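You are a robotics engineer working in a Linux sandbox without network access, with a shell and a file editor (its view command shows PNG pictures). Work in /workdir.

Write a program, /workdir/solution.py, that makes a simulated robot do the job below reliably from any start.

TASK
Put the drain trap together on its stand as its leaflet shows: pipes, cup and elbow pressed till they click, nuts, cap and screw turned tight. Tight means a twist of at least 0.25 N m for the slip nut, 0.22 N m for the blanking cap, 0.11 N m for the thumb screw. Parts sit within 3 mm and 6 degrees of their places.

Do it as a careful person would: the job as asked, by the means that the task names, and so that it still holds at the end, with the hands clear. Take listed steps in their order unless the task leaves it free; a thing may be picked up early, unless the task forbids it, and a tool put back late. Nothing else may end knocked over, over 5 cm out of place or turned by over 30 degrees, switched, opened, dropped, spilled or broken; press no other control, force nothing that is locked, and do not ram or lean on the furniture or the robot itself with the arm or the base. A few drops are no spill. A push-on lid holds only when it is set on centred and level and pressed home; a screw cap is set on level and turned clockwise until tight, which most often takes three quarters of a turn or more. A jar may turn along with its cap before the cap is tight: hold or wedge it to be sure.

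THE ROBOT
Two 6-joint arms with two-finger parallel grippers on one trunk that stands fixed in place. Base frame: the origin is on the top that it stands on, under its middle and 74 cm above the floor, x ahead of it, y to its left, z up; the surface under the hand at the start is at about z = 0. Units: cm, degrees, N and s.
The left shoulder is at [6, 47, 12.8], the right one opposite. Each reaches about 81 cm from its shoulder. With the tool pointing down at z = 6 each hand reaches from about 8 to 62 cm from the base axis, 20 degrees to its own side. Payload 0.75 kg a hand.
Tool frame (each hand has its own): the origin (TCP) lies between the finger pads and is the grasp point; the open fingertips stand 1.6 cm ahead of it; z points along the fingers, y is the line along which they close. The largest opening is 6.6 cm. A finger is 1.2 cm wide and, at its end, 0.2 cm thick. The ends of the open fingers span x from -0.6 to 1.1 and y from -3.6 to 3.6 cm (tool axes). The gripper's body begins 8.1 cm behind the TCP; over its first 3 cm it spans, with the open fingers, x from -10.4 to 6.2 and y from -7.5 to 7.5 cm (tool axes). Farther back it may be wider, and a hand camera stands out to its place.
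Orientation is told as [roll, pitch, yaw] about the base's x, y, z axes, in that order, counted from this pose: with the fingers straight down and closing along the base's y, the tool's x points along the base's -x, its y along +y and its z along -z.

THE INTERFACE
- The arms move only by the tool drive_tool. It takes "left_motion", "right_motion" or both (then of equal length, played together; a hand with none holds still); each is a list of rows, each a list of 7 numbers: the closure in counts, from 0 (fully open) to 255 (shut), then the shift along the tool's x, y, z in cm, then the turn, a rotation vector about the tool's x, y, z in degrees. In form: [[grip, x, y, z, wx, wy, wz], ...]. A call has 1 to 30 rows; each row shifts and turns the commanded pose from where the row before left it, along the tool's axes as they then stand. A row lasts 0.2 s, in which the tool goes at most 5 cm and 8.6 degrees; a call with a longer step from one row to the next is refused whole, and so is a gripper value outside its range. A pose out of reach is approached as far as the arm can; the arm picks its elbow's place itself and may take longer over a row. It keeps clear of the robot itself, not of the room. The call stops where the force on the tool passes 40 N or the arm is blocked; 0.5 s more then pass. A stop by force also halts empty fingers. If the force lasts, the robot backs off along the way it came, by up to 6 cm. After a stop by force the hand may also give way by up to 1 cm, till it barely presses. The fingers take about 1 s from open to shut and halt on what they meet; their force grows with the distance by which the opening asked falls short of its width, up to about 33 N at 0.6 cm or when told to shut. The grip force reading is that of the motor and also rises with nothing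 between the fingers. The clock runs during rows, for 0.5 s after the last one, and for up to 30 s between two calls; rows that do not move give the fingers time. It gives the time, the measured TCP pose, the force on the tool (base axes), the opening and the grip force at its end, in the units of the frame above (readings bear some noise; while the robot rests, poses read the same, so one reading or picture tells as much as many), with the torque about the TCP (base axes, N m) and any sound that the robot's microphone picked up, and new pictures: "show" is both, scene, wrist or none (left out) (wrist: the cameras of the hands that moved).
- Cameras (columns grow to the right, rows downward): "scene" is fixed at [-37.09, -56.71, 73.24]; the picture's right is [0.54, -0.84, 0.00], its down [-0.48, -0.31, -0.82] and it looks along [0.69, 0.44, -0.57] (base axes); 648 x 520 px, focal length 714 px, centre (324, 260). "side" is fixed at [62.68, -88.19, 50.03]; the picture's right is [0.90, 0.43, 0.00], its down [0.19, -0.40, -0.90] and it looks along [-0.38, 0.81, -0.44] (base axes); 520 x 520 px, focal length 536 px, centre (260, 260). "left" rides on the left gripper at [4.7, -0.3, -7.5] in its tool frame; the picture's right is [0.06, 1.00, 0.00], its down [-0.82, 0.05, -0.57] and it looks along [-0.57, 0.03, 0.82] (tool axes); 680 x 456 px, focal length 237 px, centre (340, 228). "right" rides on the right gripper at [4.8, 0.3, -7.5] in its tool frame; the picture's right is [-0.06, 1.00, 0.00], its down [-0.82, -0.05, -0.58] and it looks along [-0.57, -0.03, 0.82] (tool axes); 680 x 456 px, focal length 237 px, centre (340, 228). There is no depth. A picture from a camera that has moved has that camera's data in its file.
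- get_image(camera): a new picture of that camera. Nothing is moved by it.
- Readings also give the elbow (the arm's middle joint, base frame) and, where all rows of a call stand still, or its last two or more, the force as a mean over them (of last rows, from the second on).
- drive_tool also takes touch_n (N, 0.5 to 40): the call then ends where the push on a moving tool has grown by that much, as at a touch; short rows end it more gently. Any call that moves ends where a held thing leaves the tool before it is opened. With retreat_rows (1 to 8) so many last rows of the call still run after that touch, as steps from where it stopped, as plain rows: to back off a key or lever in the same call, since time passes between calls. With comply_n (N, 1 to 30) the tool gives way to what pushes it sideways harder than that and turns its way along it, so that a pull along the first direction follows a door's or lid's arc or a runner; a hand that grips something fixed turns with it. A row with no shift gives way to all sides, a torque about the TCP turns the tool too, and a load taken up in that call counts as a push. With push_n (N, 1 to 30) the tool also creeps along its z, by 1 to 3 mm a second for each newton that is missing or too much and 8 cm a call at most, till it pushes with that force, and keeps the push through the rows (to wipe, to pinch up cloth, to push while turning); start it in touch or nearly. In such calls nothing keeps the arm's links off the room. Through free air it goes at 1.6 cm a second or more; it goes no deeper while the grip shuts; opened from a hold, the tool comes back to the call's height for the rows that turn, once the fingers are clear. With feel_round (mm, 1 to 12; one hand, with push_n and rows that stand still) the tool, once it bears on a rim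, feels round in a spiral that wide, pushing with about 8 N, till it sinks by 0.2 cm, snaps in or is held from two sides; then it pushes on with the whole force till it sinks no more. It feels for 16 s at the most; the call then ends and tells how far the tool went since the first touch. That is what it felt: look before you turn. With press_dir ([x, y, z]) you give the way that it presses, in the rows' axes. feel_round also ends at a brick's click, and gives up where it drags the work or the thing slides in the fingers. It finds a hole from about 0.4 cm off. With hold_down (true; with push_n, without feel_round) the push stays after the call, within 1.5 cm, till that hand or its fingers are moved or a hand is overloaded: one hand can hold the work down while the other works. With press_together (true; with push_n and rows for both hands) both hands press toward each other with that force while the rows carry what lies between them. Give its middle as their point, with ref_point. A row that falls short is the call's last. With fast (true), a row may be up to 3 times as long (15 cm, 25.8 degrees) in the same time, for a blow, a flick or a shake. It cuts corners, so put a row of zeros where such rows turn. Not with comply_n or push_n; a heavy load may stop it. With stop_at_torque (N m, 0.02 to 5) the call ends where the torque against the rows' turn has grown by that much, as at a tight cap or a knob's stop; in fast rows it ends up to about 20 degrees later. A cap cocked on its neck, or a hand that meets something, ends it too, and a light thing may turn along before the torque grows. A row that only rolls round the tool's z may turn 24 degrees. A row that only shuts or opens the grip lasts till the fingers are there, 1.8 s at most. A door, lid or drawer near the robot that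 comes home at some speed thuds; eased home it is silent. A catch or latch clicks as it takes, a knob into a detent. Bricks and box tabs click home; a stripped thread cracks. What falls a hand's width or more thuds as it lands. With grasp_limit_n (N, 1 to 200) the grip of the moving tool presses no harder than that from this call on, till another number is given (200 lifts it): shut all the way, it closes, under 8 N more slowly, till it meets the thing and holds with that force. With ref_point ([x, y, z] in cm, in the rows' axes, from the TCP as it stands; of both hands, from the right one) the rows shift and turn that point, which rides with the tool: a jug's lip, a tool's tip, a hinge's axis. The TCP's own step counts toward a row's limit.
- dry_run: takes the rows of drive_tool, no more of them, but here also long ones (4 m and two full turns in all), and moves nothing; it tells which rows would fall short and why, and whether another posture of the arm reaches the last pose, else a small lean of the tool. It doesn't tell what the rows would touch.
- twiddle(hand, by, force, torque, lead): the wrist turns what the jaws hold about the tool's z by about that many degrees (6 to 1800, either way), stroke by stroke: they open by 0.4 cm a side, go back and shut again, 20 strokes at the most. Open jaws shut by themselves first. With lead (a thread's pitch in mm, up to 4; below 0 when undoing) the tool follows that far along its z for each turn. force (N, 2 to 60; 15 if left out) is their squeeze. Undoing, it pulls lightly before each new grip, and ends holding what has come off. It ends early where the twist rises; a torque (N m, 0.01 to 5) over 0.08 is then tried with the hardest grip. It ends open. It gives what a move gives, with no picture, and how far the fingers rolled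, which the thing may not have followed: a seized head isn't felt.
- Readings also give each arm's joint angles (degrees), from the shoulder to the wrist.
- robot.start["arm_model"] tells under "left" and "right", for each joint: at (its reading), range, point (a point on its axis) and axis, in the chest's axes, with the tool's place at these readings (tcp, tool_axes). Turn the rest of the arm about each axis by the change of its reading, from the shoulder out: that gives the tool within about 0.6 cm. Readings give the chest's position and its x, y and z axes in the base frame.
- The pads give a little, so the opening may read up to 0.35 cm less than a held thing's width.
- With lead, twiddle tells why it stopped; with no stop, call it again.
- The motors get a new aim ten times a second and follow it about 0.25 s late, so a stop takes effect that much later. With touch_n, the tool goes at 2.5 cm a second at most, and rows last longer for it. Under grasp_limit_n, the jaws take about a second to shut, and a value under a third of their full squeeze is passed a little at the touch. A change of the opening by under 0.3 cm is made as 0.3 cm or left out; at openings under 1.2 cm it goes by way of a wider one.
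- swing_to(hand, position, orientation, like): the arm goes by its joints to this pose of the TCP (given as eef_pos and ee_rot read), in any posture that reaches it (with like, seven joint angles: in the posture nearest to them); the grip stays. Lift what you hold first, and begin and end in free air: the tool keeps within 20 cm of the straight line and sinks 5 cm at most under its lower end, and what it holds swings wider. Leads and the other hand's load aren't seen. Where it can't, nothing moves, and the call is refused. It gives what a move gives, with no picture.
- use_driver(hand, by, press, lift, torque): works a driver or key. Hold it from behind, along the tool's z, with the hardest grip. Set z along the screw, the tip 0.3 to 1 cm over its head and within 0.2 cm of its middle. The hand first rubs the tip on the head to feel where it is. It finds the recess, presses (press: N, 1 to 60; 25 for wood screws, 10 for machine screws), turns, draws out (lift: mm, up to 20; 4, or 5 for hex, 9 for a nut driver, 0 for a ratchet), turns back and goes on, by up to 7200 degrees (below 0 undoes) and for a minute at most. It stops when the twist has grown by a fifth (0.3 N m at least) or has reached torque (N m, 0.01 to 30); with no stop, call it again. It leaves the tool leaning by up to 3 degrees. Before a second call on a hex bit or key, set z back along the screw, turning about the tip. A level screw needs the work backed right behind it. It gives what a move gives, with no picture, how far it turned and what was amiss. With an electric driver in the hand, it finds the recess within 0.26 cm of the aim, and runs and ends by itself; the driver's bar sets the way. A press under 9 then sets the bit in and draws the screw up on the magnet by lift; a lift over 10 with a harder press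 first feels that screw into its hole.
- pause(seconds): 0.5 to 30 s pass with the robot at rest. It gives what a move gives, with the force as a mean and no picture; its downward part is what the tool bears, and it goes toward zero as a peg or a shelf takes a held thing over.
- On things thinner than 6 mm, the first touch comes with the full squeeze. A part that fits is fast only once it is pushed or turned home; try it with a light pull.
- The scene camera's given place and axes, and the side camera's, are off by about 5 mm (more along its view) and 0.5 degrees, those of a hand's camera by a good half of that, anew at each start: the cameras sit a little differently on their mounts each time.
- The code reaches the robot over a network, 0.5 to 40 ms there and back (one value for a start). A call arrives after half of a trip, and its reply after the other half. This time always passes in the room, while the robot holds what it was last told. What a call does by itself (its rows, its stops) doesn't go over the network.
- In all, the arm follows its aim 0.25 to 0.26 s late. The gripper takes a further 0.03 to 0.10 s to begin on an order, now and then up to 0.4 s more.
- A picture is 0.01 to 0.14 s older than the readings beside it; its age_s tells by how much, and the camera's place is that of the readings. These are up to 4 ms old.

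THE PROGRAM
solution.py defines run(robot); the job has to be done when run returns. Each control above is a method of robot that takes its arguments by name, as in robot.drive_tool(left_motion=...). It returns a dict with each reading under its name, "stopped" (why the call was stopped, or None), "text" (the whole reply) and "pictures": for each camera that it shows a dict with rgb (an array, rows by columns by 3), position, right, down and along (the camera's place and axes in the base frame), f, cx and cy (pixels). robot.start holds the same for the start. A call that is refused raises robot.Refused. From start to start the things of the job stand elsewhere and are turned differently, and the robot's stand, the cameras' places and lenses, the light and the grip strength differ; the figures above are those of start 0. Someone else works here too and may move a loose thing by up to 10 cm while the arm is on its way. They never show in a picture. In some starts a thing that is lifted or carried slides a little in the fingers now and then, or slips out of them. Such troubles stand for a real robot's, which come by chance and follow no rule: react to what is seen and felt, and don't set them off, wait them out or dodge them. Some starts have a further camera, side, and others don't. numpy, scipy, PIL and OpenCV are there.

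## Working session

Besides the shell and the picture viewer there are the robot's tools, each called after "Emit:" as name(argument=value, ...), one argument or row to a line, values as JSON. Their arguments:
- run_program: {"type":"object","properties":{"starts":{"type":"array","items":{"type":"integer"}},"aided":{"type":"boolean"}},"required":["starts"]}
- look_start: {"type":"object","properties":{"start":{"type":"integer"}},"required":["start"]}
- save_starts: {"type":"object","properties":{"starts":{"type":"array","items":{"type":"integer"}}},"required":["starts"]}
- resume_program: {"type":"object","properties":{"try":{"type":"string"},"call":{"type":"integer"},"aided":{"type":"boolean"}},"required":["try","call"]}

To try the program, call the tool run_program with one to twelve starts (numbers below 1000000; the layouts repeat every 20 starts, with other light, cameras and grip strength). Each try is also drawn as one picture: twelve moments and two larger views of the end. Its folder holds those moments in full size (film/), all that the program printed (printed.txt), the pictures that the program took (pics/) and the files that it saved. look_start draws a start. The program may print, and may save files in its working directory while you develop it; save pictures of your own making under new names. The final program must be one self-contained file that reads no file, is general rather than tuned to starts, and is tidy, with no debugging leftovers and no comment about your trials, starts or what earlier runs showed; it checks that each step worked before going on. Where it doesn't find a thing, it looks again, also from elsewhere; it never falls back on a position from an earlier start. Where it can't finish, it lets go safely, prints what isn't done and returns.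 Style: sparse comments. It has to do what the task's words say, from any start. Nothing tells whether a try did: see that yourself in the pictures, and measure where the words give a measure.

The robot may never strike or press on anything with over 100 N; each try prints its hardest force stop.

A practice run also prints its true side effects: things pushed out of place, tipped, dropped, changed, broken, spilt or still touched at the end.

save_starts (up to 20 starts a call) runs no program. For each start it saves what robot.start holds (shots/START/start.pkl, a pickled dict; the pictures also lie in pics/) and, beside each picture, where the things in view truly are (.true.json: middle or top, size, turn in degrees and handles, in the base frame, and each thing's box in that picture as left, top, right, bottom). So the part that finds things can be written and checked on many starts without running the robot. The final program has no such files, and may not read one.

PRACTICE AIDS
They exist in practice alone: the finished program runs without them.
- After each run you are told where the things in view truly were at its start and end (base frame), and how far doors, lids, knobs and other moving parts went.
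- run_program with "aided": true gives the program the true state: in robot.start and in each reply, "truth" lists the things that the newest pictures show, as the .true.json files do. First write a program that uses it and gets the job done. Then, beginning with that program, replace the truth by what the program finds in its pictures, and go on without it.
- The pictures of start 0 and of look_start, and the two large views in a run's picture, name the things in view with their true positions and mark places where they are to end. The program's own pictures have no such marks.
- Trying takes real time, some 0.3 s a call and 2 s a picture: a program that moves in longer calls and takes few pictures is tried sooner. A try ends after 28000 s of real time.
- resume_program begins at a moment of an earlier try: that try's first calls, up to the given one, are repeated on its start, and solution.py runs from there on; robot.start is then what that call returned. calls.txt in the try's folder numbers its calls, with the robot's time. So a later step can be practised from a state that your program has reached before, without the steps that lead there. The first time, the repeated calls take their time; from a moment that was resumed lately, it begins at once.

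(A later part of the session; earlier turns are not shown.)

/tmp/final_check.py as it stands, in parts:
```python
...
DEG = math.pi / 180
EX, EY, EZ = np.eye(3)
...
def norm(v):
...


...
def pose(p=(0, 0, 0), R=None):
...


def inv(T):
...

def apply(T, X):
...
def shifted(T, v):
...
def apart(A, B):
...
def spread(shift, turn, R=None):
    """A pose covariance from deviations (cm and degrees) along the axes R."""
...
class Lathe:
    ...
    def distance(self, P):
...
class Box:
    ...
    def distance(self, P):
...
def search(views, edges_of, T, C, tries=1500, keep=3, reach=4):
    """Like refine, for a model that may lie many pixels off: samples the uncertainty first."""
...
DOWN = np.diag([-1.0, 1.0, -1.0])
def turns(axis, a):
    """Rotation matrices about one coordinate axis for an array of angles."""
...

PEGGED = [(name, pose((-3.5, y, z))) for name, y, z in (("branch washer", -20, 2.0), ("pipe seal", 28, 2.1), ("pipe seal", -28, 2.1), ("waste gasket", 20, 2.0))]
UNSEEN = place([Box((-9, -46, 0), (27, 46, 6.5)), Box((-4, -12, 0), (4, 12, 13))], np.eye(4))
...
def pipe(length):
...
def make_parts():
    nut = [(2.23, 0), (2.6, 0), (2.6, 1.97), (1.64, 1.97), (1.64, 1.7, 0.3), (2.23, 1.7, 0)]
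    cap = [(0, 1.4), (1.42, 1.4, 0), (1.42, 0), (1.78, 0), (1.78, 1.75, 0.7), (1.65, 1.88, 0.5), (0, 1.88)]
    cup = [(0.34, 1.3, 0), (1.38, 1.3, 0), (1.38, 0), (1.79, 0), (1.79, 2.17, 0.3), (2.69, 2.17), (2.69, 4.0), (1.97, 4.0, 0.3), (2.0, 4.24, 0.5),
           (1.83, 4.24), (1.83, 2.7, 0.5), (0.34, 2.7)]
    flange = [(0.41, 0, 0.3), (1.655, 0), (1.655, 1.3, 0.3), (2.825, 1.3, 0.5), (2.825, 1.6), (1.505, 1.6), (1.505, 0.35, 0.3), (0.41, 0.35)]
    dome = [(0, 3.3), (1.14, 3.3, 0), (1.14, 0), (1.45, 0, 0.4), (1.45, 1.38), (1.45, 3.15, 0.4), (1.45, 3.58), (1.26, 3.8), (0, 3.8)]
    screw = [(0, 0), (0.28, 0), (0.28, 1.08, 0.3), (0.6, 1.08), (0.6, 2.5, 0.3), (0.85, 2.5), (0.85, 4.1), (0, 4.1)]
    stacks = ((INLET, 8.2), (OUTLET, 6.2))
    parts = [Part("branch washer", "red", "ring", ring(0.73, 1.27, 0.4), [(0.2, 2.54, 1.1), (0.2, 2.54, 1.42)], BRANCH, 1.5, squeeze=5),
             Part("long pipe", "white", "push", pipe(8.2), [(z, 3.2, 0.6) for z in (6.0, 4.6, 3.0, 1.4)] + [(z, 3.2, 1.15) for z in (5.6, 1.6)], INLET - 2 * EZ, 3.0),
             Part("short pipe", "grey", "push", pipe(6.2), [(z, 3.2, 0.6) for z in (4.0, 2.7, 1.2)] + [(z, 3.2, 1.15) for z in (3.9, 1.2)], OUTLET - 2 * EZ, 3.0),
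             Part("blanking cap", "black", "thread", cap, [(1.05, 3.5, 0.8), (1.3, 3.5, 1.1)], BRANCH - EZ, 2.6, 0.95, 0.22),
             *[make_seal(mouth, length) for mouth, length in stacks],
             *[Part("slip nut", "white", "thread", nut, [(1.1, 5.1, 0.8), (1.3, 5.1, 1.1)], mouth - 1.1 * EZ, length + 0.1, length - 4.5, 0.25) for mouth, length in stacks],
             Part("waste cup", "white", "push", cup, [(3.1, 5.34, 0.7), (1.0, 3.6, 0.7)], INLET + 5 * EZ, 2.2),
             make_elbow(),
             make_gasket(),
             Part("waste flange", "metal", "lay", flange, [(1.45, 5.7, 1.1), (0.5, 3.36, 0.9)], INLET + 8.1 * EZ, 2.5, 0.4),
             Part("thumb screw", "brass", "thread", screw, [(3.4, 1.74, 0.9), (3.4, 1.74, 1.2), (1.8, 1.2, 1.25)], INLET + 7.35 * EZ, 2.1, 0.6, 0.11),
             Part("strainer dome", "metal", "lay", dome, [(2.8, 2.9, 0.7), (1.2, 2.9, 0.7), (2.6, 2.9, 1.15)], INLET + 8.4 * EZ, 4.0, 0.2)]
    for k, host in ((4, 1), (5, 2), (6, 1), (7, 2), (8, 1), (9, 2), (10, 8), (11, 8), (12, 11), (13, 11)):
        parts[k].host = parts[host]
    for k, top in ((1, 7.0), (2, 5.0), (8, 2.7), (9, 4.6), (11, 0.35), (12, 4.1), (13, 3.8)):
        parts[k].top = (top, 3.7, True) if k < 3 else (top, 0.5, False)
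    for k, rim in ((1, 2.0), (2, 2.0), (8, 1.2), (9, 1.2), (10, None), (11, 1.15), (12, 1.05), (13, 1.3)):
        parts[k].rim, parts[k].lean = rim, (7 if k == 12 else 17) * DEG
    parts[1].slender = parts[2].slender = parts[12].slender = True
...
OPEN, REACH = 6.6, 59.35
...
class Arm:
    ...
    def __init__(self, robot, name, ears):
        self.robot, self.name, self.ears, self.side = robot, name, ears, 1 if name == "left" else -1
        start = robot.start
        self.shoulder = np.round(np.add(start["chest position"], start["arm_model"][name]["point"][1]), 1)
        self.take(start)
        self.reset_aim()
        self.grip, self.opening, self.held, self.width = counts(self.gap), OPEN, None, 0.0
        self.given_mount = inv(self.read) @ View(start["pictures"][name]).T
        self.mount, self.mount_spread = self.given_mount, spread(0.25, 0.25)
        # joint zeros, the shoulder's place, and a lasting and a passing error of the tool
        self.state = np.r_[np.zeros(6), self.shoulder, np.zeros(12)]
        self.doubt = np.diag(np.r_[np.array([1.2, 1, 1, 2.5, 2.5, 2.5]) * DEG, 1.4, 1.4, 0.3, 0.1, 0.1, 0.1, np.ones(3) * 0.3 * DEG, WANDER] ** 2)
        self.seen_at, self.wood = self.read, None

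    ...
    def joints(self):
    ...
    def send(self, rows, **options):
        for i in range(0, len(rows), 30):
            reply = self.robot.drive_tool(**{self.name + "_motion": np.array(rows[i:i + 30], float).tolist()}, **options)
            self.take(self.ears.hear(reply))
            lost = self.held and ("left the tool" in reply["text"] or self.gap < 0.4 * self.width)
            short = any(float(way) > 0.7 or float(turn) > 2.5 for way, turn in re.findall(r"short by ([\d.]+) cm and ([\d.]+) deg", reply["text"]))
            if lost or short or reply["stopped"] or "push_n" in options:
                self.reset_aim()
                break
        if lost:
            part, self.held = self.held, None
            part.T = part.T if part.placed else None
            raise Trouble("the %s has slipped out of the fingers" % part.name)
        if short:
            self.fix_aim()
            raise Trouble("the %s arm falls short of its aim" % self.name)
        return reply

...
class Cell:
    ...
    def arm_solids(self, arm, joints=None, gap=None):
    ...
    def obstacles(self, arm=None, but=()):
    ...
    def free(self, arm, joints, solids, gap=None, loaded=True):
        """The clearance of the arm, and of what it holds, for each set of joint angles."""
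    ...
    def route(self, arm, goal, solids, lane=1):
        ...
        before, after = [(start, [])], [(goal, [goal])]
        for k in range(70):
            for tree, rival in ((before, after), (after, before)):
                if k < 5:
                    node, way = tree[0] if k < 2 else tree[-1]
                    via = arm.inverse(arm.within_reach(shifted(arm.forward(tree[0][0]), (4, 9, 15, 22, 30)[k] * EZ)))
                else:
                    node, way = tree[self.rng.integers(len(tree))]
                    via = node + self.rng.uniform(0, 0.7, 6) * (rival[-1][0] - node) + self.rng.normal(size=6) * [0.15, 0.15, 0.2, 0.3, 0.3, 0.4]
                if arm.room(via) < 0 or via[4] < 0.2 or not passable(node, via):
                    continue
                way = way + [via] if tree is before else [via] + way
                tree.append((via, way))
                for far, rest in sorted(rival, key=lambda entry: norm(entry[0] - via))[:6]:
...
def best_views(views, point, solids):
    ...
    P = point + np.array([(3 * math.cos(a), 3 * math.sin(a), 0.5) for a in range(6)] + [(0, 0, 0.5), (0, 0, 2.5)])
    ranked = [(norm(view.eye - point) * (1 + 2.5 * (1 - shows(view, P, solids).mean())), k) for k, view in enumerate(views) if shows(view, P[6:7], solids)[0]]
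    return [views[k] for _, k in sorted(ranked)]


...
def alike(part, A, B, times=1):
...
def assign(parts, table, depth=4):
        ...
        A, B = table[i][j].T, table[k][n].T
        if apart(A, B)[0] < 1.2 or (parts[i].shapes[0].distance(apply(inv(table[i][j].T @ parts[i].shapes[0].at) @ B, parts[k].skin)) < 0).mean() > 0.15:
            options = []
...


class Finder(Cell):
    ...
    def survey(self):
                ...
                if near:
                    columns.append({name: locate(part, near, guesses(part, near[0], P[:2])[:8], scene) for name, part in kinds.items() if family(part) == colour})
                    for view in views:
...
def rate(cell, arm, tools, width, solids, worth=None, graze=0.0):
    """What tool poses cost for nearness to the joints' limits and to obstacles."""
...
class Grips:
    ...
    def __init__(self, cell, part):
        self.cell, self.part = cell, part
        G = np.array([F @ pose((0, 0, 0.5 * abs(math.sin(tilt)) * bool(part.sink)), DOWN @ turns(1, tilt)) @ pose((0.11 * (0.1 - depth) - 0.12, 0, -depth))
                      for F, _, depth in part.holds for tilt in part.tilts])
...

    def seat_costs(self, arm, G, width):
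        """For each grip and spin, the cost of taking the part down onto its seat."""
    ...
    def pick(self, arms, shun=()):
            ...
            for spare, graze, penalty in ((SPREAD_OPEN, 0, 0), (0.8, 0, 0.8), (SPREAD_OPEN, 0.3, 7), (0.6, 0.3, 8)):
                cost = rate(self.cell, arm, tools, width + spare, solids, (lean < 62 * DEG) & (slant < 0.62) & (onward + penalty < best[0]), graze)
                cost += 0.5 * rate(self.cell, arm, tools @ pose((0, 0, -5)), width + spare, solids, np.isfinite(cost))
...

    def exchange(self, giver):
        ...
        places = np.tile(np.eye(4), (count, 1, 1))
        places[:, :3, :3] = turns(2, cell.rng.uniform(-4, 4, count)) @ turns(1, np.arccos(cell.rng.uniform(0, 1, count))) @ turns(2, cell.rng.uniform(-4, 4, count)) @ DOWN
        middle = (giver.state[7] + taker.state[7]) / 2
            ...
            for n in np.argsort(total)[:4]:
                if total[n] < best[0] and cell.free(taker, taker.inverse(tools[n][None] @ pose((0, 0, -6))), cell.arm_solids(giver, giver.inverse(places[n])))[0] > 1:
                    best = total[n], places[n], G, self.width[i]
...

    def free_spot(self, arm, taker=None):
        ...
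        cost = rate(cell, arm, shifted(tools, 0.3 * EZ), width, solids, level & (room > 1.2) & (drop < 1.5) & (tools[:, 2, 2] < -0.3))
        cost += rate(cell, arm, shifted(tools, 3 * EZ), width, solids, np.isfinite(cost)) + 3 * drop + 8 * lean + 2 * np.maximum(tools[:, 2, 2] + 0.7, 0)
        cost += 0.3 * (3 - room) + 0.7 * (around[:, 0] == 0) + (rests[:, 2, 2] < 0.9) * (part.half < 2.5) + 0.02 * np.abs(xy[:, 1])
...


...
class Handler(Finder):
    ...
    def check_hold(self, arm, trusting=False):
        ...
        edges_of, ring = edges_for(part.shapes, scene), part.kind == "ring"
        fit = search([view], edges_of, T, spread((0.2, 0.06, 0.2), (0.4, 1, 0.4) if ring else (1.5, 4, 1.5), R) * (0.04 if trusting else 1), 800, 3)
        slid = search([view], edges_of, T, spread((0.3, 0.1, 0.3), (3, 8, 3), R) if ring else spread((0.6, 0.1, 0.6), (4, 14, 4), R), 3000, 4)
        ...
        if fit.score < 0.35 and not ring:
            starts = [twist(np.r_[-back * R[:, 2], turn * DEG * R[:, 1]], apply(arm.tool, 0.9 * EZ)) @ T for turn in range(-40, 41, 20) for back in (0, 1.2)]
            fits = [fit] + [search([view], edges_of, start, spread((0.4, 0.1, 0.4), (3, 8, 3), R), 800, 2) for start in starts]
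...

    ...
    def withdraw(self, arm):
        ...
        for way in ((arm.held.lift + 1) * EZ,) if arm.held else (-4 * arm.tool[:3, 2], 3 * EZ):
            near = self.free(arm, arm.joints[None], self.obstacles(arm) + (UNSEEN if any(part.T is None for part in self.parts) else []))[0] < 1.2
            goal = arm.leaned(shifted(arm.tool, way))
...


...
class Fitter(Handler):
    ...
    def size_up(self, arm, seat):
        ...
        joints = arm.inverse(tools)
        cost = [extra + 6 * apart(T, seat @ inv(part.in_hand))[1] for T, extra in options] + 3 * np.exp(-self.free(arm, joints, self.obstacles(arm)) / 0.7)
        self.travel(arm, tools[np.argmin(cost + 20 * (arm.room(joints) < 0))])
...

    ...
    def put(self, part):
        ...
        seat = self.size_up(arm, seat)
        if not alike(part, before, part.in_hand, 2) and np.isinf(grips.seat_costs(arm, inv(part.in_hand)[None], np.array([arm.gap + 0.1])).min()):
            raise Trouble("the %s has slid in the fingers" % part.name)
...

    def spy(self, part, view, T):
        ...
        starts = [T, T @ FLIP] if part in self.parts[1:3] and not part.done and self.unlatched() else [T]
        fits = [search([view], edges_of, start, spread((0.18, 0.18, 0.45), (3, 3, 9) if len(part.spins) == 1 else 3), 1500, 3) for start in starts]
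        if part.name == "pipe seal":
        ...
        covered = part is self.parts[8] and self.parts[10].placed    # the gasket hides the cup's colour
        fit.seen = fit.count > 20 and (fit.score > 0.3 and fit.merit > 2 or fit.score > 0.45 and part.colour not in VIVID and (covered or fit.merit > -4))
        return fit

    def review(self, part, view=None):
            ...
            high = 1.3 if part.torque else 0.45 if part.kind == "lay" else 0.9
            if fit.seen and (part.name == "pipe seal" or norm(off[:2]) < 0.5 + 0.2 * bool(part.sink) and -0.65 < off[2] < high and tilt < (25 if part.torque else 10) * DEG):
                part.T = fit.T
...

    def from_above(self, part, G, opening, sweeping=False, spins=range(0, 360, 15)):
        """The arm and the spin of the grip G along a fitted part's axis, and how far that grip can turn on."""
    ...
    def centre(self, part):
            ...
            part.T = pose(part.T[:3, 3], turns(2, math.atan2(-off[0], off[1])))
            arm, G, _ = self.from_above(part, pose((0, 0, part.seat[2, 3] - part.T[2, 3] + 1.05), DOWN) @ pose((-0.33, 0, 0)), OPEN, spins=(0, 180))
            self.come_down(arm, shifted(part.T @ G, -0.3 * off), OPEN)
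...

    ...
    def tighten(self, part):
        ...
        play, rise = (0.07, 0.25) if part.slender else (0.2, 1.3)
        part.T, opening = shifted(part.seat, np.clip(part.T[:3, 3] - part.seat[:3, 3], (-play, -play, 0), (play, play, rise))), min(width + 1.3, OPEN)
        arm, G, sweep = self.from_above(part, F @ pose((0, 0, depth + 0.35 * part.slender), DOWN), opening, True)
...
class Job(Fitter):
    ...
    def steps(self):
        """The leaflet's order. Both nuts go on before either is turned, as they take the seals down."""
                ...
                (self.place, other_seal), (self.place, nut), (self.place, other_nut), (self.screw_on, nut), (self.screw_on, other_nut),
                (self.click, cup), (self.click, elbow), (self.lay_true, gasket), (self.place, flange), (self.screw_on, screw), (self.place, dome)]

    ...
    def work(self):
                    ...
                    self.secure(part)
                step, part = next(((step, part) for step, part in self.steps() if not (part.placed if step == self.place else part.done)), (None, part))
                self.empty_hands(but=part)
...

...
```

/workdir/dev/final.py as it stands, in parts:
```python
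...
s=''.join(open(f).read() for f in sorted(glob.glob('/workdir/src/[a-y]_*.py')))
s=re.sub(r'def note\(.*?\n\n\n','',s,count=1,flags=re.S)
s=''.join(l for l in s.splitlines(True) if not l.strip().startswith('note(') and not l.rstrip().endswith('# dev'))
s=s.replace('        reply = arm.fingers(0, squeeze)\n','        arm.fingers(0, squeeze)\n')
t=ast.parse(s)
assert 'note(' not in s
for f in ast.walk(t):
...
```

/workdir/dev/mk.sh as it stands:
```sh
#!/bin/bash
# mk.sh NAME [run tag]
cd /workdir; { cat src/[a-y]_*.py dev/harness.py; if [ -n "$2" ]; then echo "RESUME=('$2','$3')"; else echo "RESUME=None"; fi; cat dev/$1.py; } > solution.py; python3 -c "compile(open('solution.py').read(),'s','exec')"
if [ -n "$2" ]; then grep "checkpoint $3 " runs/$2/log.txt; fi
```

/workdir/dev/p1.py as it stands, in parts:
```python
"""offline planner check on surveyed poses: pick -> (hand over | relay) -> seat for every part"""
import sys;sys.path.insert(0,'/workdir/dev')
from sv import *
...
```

```bash
cd /workdir; cp -r src dev/src_v10; cat > /tmp/wrap.py <<'EOF'
import sys
sys.path.insert(0,'/workdir/dev')
import glob
def sub(letter, old, new):
    f=glob.glob('/workdir/src/%s_*.py'%letter)[0]; s=open(f).read(); assert s.count(old)==1,(letter,old,s.count(old)); open(f,'w').write(s.replace(old,new))
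def br(letter, left, right, indent):
    sub(letter, left+' '+right, left+'\n'+' '*indent+right)
br('f','PEGGED = [(name, pose((-3.5, y, z)))','for name',10)
sub('f','''(2.69, 4.0), (1.97, 4.0, 0.3), (2.0, 4.24, 0.5),
           (1.83, 4.24)''','''(2.69, 4.0), (1.97, 4.0, 0.3),
           (2.0, 4.24, 0.5), (1.83, 4.24)''')
br('f','pipe(8.2),','[(z, 3.2',18)
br('f','pipe(6.2),','[(z, 3.2',18)
br('f','[(1.1, 5.1, 0.8), (1.3, 5.1, 1.1)], mouth - 1.1 * EZ,','length + 0.1',20)
br('f','(1.8, 1.2, 1.25)],','INLET + 7.35',18)
br('g','1.4, 1.4, 0.3,','0.1, 0.1, 0.1',35)
br('g','float(turn) > 2.5','for way, turn in re',24)
sub('h','via = node + self.rng.uniform(0, 0.7, 6) * (rival[-1][0] - node) + self.rng.normal(size=6) * [0.15, 0.15, 0.2, 0.3, 0.3, 0.4]',
 'via = (node + self.rng.uniform(0, 0.7, 6) * (rival[-1][0] - node)\n'+' '*27+'+ self.rng.normal(size=6) * [0.15, 0.15, 0.2, 0.3, 0.3, 0.4])')
br('i','.mean())), k)','for k, view in enumerate(views)',14)
sub('i','''        if apart(A, B)[0] < 1.2 or (parts[i].shapes[0].distance(apply(inv(table[i][j].T @ parts[i].shapes[0].at) @ B, parts[k].skin)) < 0).mean() > 0.15:''',
'''        shape = parts[i].shapes[0]
        if apart(A, B)[0] < 1.2 or (shape.distance(apply(inv(A @ shape.at) @ B, parts[k].skin)) < 0).mean() > 0.15:''')
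br('i','P[:2])[:8], scene)','for name, part in kinds',36)
br('j','DOWN @ turns(1, tilt))','@ pose((0.11',22)
br('j','cost = rate(self.cell, arm, tools, width + spare, solids,','(lean < 62',28)
sub('j','places[:, :3, :3] = turns(2, cell.rng.uniform(-4, 4, count)) @ turns(1, np.arccos(cell.rng.uniform(0, 1, count))) @ turns(2, cell.rng.uniform(-4, 4, count)) @ DOWN',
 'places[:, :3, :3] = (turns(2, cell.rng.uniform(-4, 4, count)) @ turns(1, np.arccos(cell.rng.uniform(0, 1, count)))\n'+' '*29+'@ turns(2, cell.rng.uniform(-4, 4, count)) @ DOWN)')
br('j','@ pose((0, 0, -6))),','cell.arm_solids(giver',52)
sub('j','cost += rate(cell, arm, shifted(tools, 3 * EZ), width, solids, np.isfinite(cost)) + 3 * drop + 8 * lean + 2 * np.maximum(tools[:, 2, 2] + 0.7, 0)',
 'cost += (rate(cell, arm, shifted(tools, 3 * EZ), width, solids, np.isfinite(cost))\n'+' '*17+'+ 3 * drop + 8 * lean + 2 * np.maximum(tools[:, 2, 2] + 0.7, 0))')
sub('k','''        fit = search([view], edges_of, T, spread((0.2, 0.06, 0.2), (0.4, 1, 0.4) if ring else (1.5, 4, 1.5), R) * (0.04 if trusting else 1), 800, 3)''',
'''        doubt = spread((0.2, 0.06, 0.2), (0.4, 1, 0.4) if ring else (1.5, 4, 1.5), R) * (0.04 if trusting else 1)
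        fit = search([view], edges_of, T, doubt, 800, 3)''')
br('k','apply(arm.tool, 0.9 * EZ)) @ T','for turn in',22)
sub('k','''            near = self.free(arm, arm.joints[None], self.obstacles(arm) + (UNSEEN if any(part.T is None for part in self.parts) else []))[0] < 1.2''',
'''            solids = self.obstacles(arm) + (UNSEEN if any(part.T is None for part in self.parts) else [])
            near = self.free(arm, arm.joints[None], solids)[0] < 1.2''')
sub('l','cost = [extra + 6 * apart(T, seat @ inv(part.in_hand))[1] for T, extra in options] + 3 * np.exp(-self.free(arm, joints, self.obstacles(arm)) / 0.7)',
 'cost = ([extra + 6 * apart(T, seat @ inv(part.in_hand))[1] for T, extra in options]\n'+' '*16+'+ 3 * np.exp(-self.free(arm, joints, self.obstacles(arm)) / 0.7))')
sub('l','''        if not alike(part, before, part.in_hand, 2) and np.isinf(grips.seat_costs(arm, inv(part.in_hand)[None], np.array([arm.gap + 0.1])).min()):''',
'''        slid = not alike(part, before, part.in_hand, 2)
        if slid and np.isinf(grips.seat_costs(arm, inv(part.in_hand)[None], np.array([arm.gap + 0.1])).min()):''')
sub('l','''        fits = [search([view], edges_of, start, spread((0.18, 0.18, 0.45), (3, 3, 9) if len(part.spins) == 1 else 3), 1500, 3) for start in starts]''',
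'''        doubt = spread((0.18, 0.18, 0.45), (3, 3, 9) if len(part.spins) == 1 else 3)
        fits = [search([view], edges_of, start, doubt, 1500, 3) for start in starts]''')
br('l','fit.score > 0.3 and fit.merit > 2','or fit.score > 0.45',39)
sub('l','''            if fit.seen and (part.name == "pipe seal" or norm(off[:2]) < 0.5 + 0.2 * bool(part.sink) and -0.65 < off[2] < high and tilt < (25 if part.torque else 10) * DEG):''',
'''            sits = norm(off[:2]) < 0.5 + 0.2 * bool(part.sink) and -0.65 < off[2] < high and tilt < (25 if part.torque else 10) * DEG
            if fit.seen and (part.name == "pipe seal" or sits):''')
sub('l','''            arm, G, _ = self.from_above(part, pose((0, 0, part.seat[2, 3] - part.T[2, 3] + 1.05), DOWN) @ pose((-0.33, 0, 0)), OPEN, spins=(0, 180))''',
'''            G = pose((0, 0, part.seat[2, 3] - part.T[2, 3] + 1.05), DOWN) @ pose((-0.33, 0, 0))
            arm, G, _ = self.from_above(part, G, OPEN, spins=(0, 180))''')
sub('l','''        part.T, opening = shifted(part.seat, np.clip(part.T[:3, 3] - part.seat[:3, 3], (-play, -play, 0), (play, play, rise))), min(width + 1.3, OPEN)''',
'''        part.T = shifted(part.seat, np.clip(part.T[:3, 3] - part.seat[:3, 3], (-play, -play, 0), (play, play, rise)))
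        opening = min(width + 1.3, OPEN)''')
br('m','(self.screw_on, screw),','(self.place, dome)]',16)
sub('m','''                step, part = next(((step, part) for step, part in self.steps() if not (part.placed if step == self.place else part.done)), (None, part))''',
'''                left = [(step, part) for step, part in self.steps() if not (part.placed if step == self.place else part.done)]
                step, part = left[0] if left else (None, part)''')
EOF
python3 /tmp/wrap.py && python3 dev/final.py /tmp/final_new.py && python3 - <<'EOF'
import ast,difflib
a=ast.unparse(ast.parse(open('/tmp/final_check.py').read())).splitlines()
b=ast.unparse(ast.parse(open('/tmp/final_new.py').read())).splitlines()
print('\n'.join(l for l in difflib.unified_diff(a,b,lineterm='',n=0)))
EOF
```

```text
unused in edges {'eye'}
never used: ['__init__', 'run']
2350 lines, longest 144
--- 
+++ 
@@ -1228 +1228,2 @@
-        if apart(A, B)[0] < 1.2 or (parts[i].shapes[0].distance(apply(inv(table[i][j].T @ parts[i].shapes[0].at) @ B, parts[k].skin)) < 0).mean() > 0.15:
+        shape = parts[i].shapes[0]
+        if apart(A, B)[0] < 1.2 or (shape.distance(apply(inv(A @ shape.at) @ B, parts[k].skin)) < 0).mean() > 0.15:
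@@ -1539 +1540,2 @@
-        fit = search([view], edges_of, T, spread((0.2, 0.06, 0.2), (0.4, 1, 0.4) if ring else (1.5, 4, 1.5), R) * (0.04 if trusting else 1), 800, 3)
+        doubt = spread((0.2, 0.06, 0.2), (0.4, 1, 0.4) if ring else (1.5, 4, 1.5), R) * (0.04 if trusting else 1)
+        fit = search([view], edges_of, T, doubt, 800, 3)
@@ -1631 +1633,2 @@
-            near = self.free(arm, arm.joints[None], self.obstacles(arm) + (UNSEEN if any((part.T is None for part in self.parts)) else []))[0] < 1.2
+            solids = self.obstacles(arm) + (UNSEEN if any((part.T is None for part in self.parts)) else [])
+            near = self.free(arm, arm.joints[None], solids)[0] < 1.2
@@ -1788 +1791,2 @@
-        if not alike(part, before, part.in_hand, 2) and np.isinf(grips.seat_costs(arm, inv(part.in_hand)[None], np.array([arm.gap + 0.1])).min()):
+        slid = not alike(part, before, part.in_hand, 2)
+        if slid and np.isinf(grips.seat_costs(arm, inv(part.in_hand)[None], np.array([arm.gap + 0.1])).min()):
@@ -1804 +1808,2 @@
-        fits = [search([view], edges_of, start, spread((0.18, 0.18, 0.45), (3, 3, 9) if len(part.spins) == 1 else 3), 1500, 3) for start in starts]
+        doubt = spread((0.18, 0.18, 0.45), (3, 3, 9) if len(part.spins) == 1 else 3)
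+        fits = [search([view], edges_of, start, doubt, 1500, 3) for start in starts]
@@ -1826 +1831,2 @@
-            if fit.seen and (part.name == 'pipe seal' or (norm(off[:2]) < 0.5 + 0.2 * bool(part.sink) and -0.65 < off[2] < high and (tilt < (25 if part.torque else 10) * DEG))):
+            sits = norm(off[:2]) < 0.5 + 0.2 * bool(part.sink) and -0.65 < off[2] < high and (tilt < (25 if part.torque else 10) * DEG)
+            if fit.seen and (part.name == 'pipe seal' or sits):
@@ -1920 +1926,2 @@
-            arm, G, _ = self.from_above(part, pose((0, 0, part.seat[2, 3] - part.T[2, 3] + 1.05), DOWN) @ pose((-0.33, 0, 0)), OPEN, spins=(0, 180))
+            G = pose((0, 0, part.seat[2, 3] - part.T[2, 3] + 1.05), DOWN) @ pose((-0.33, 0, 0))
+            arm, G, _ = self.from_above(part, G, OPEN, spins=(0, 180))
@@ -1972 +1979,2 @@
-        part.T, opening = (shifted(part.seat, np.clip(part.T[:3, 3] - part.seat[:3, 3], (-play, -play, 0), (play, play, rise))), min(width + 1.3, OPEN))
+        part.T = shifted(part.seat, np.clip(part.T[:3, 3] - part.seat[:3, 3], (-play, -play, 0), (play, play, rise)))
+        opening = min(width + 1.3, OPEN)
@@ -2114 +2122,2 @@
-                step, part = next(((step, part) for step, part in self.steps() if not (part.placed if step == self.place else part.done)), (None, part))
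+                left = [(step, part) for step, part in self.steps() if not (part.placed if step == self.place else part.done)]
+                step, part = left[0] if left else (None, part)
```

```bash
cd /workdir; dev/mk.sh x10; cd dev; timeout 550 python3 mock2.py 7 0.3 > /tmp/mock_out.txt 2>&1; tail -3 /tmp/mock_out.txt; grep -c "step done" /tmp/mock7/log.txt; cd /workdir; python3 dev/final.py; grep -n "open(\|truth\|pickle\|note(" solution.py; cp solution.py dev/final_v10.py
```

```text
Trouble: the long pipe does not lie as it did.
Trouble: the slip nut is not to be seen.
calls 522
16
unused in edges {'eye'}
never used: ['__init__', 'run']
2350 lines, longest 144
```

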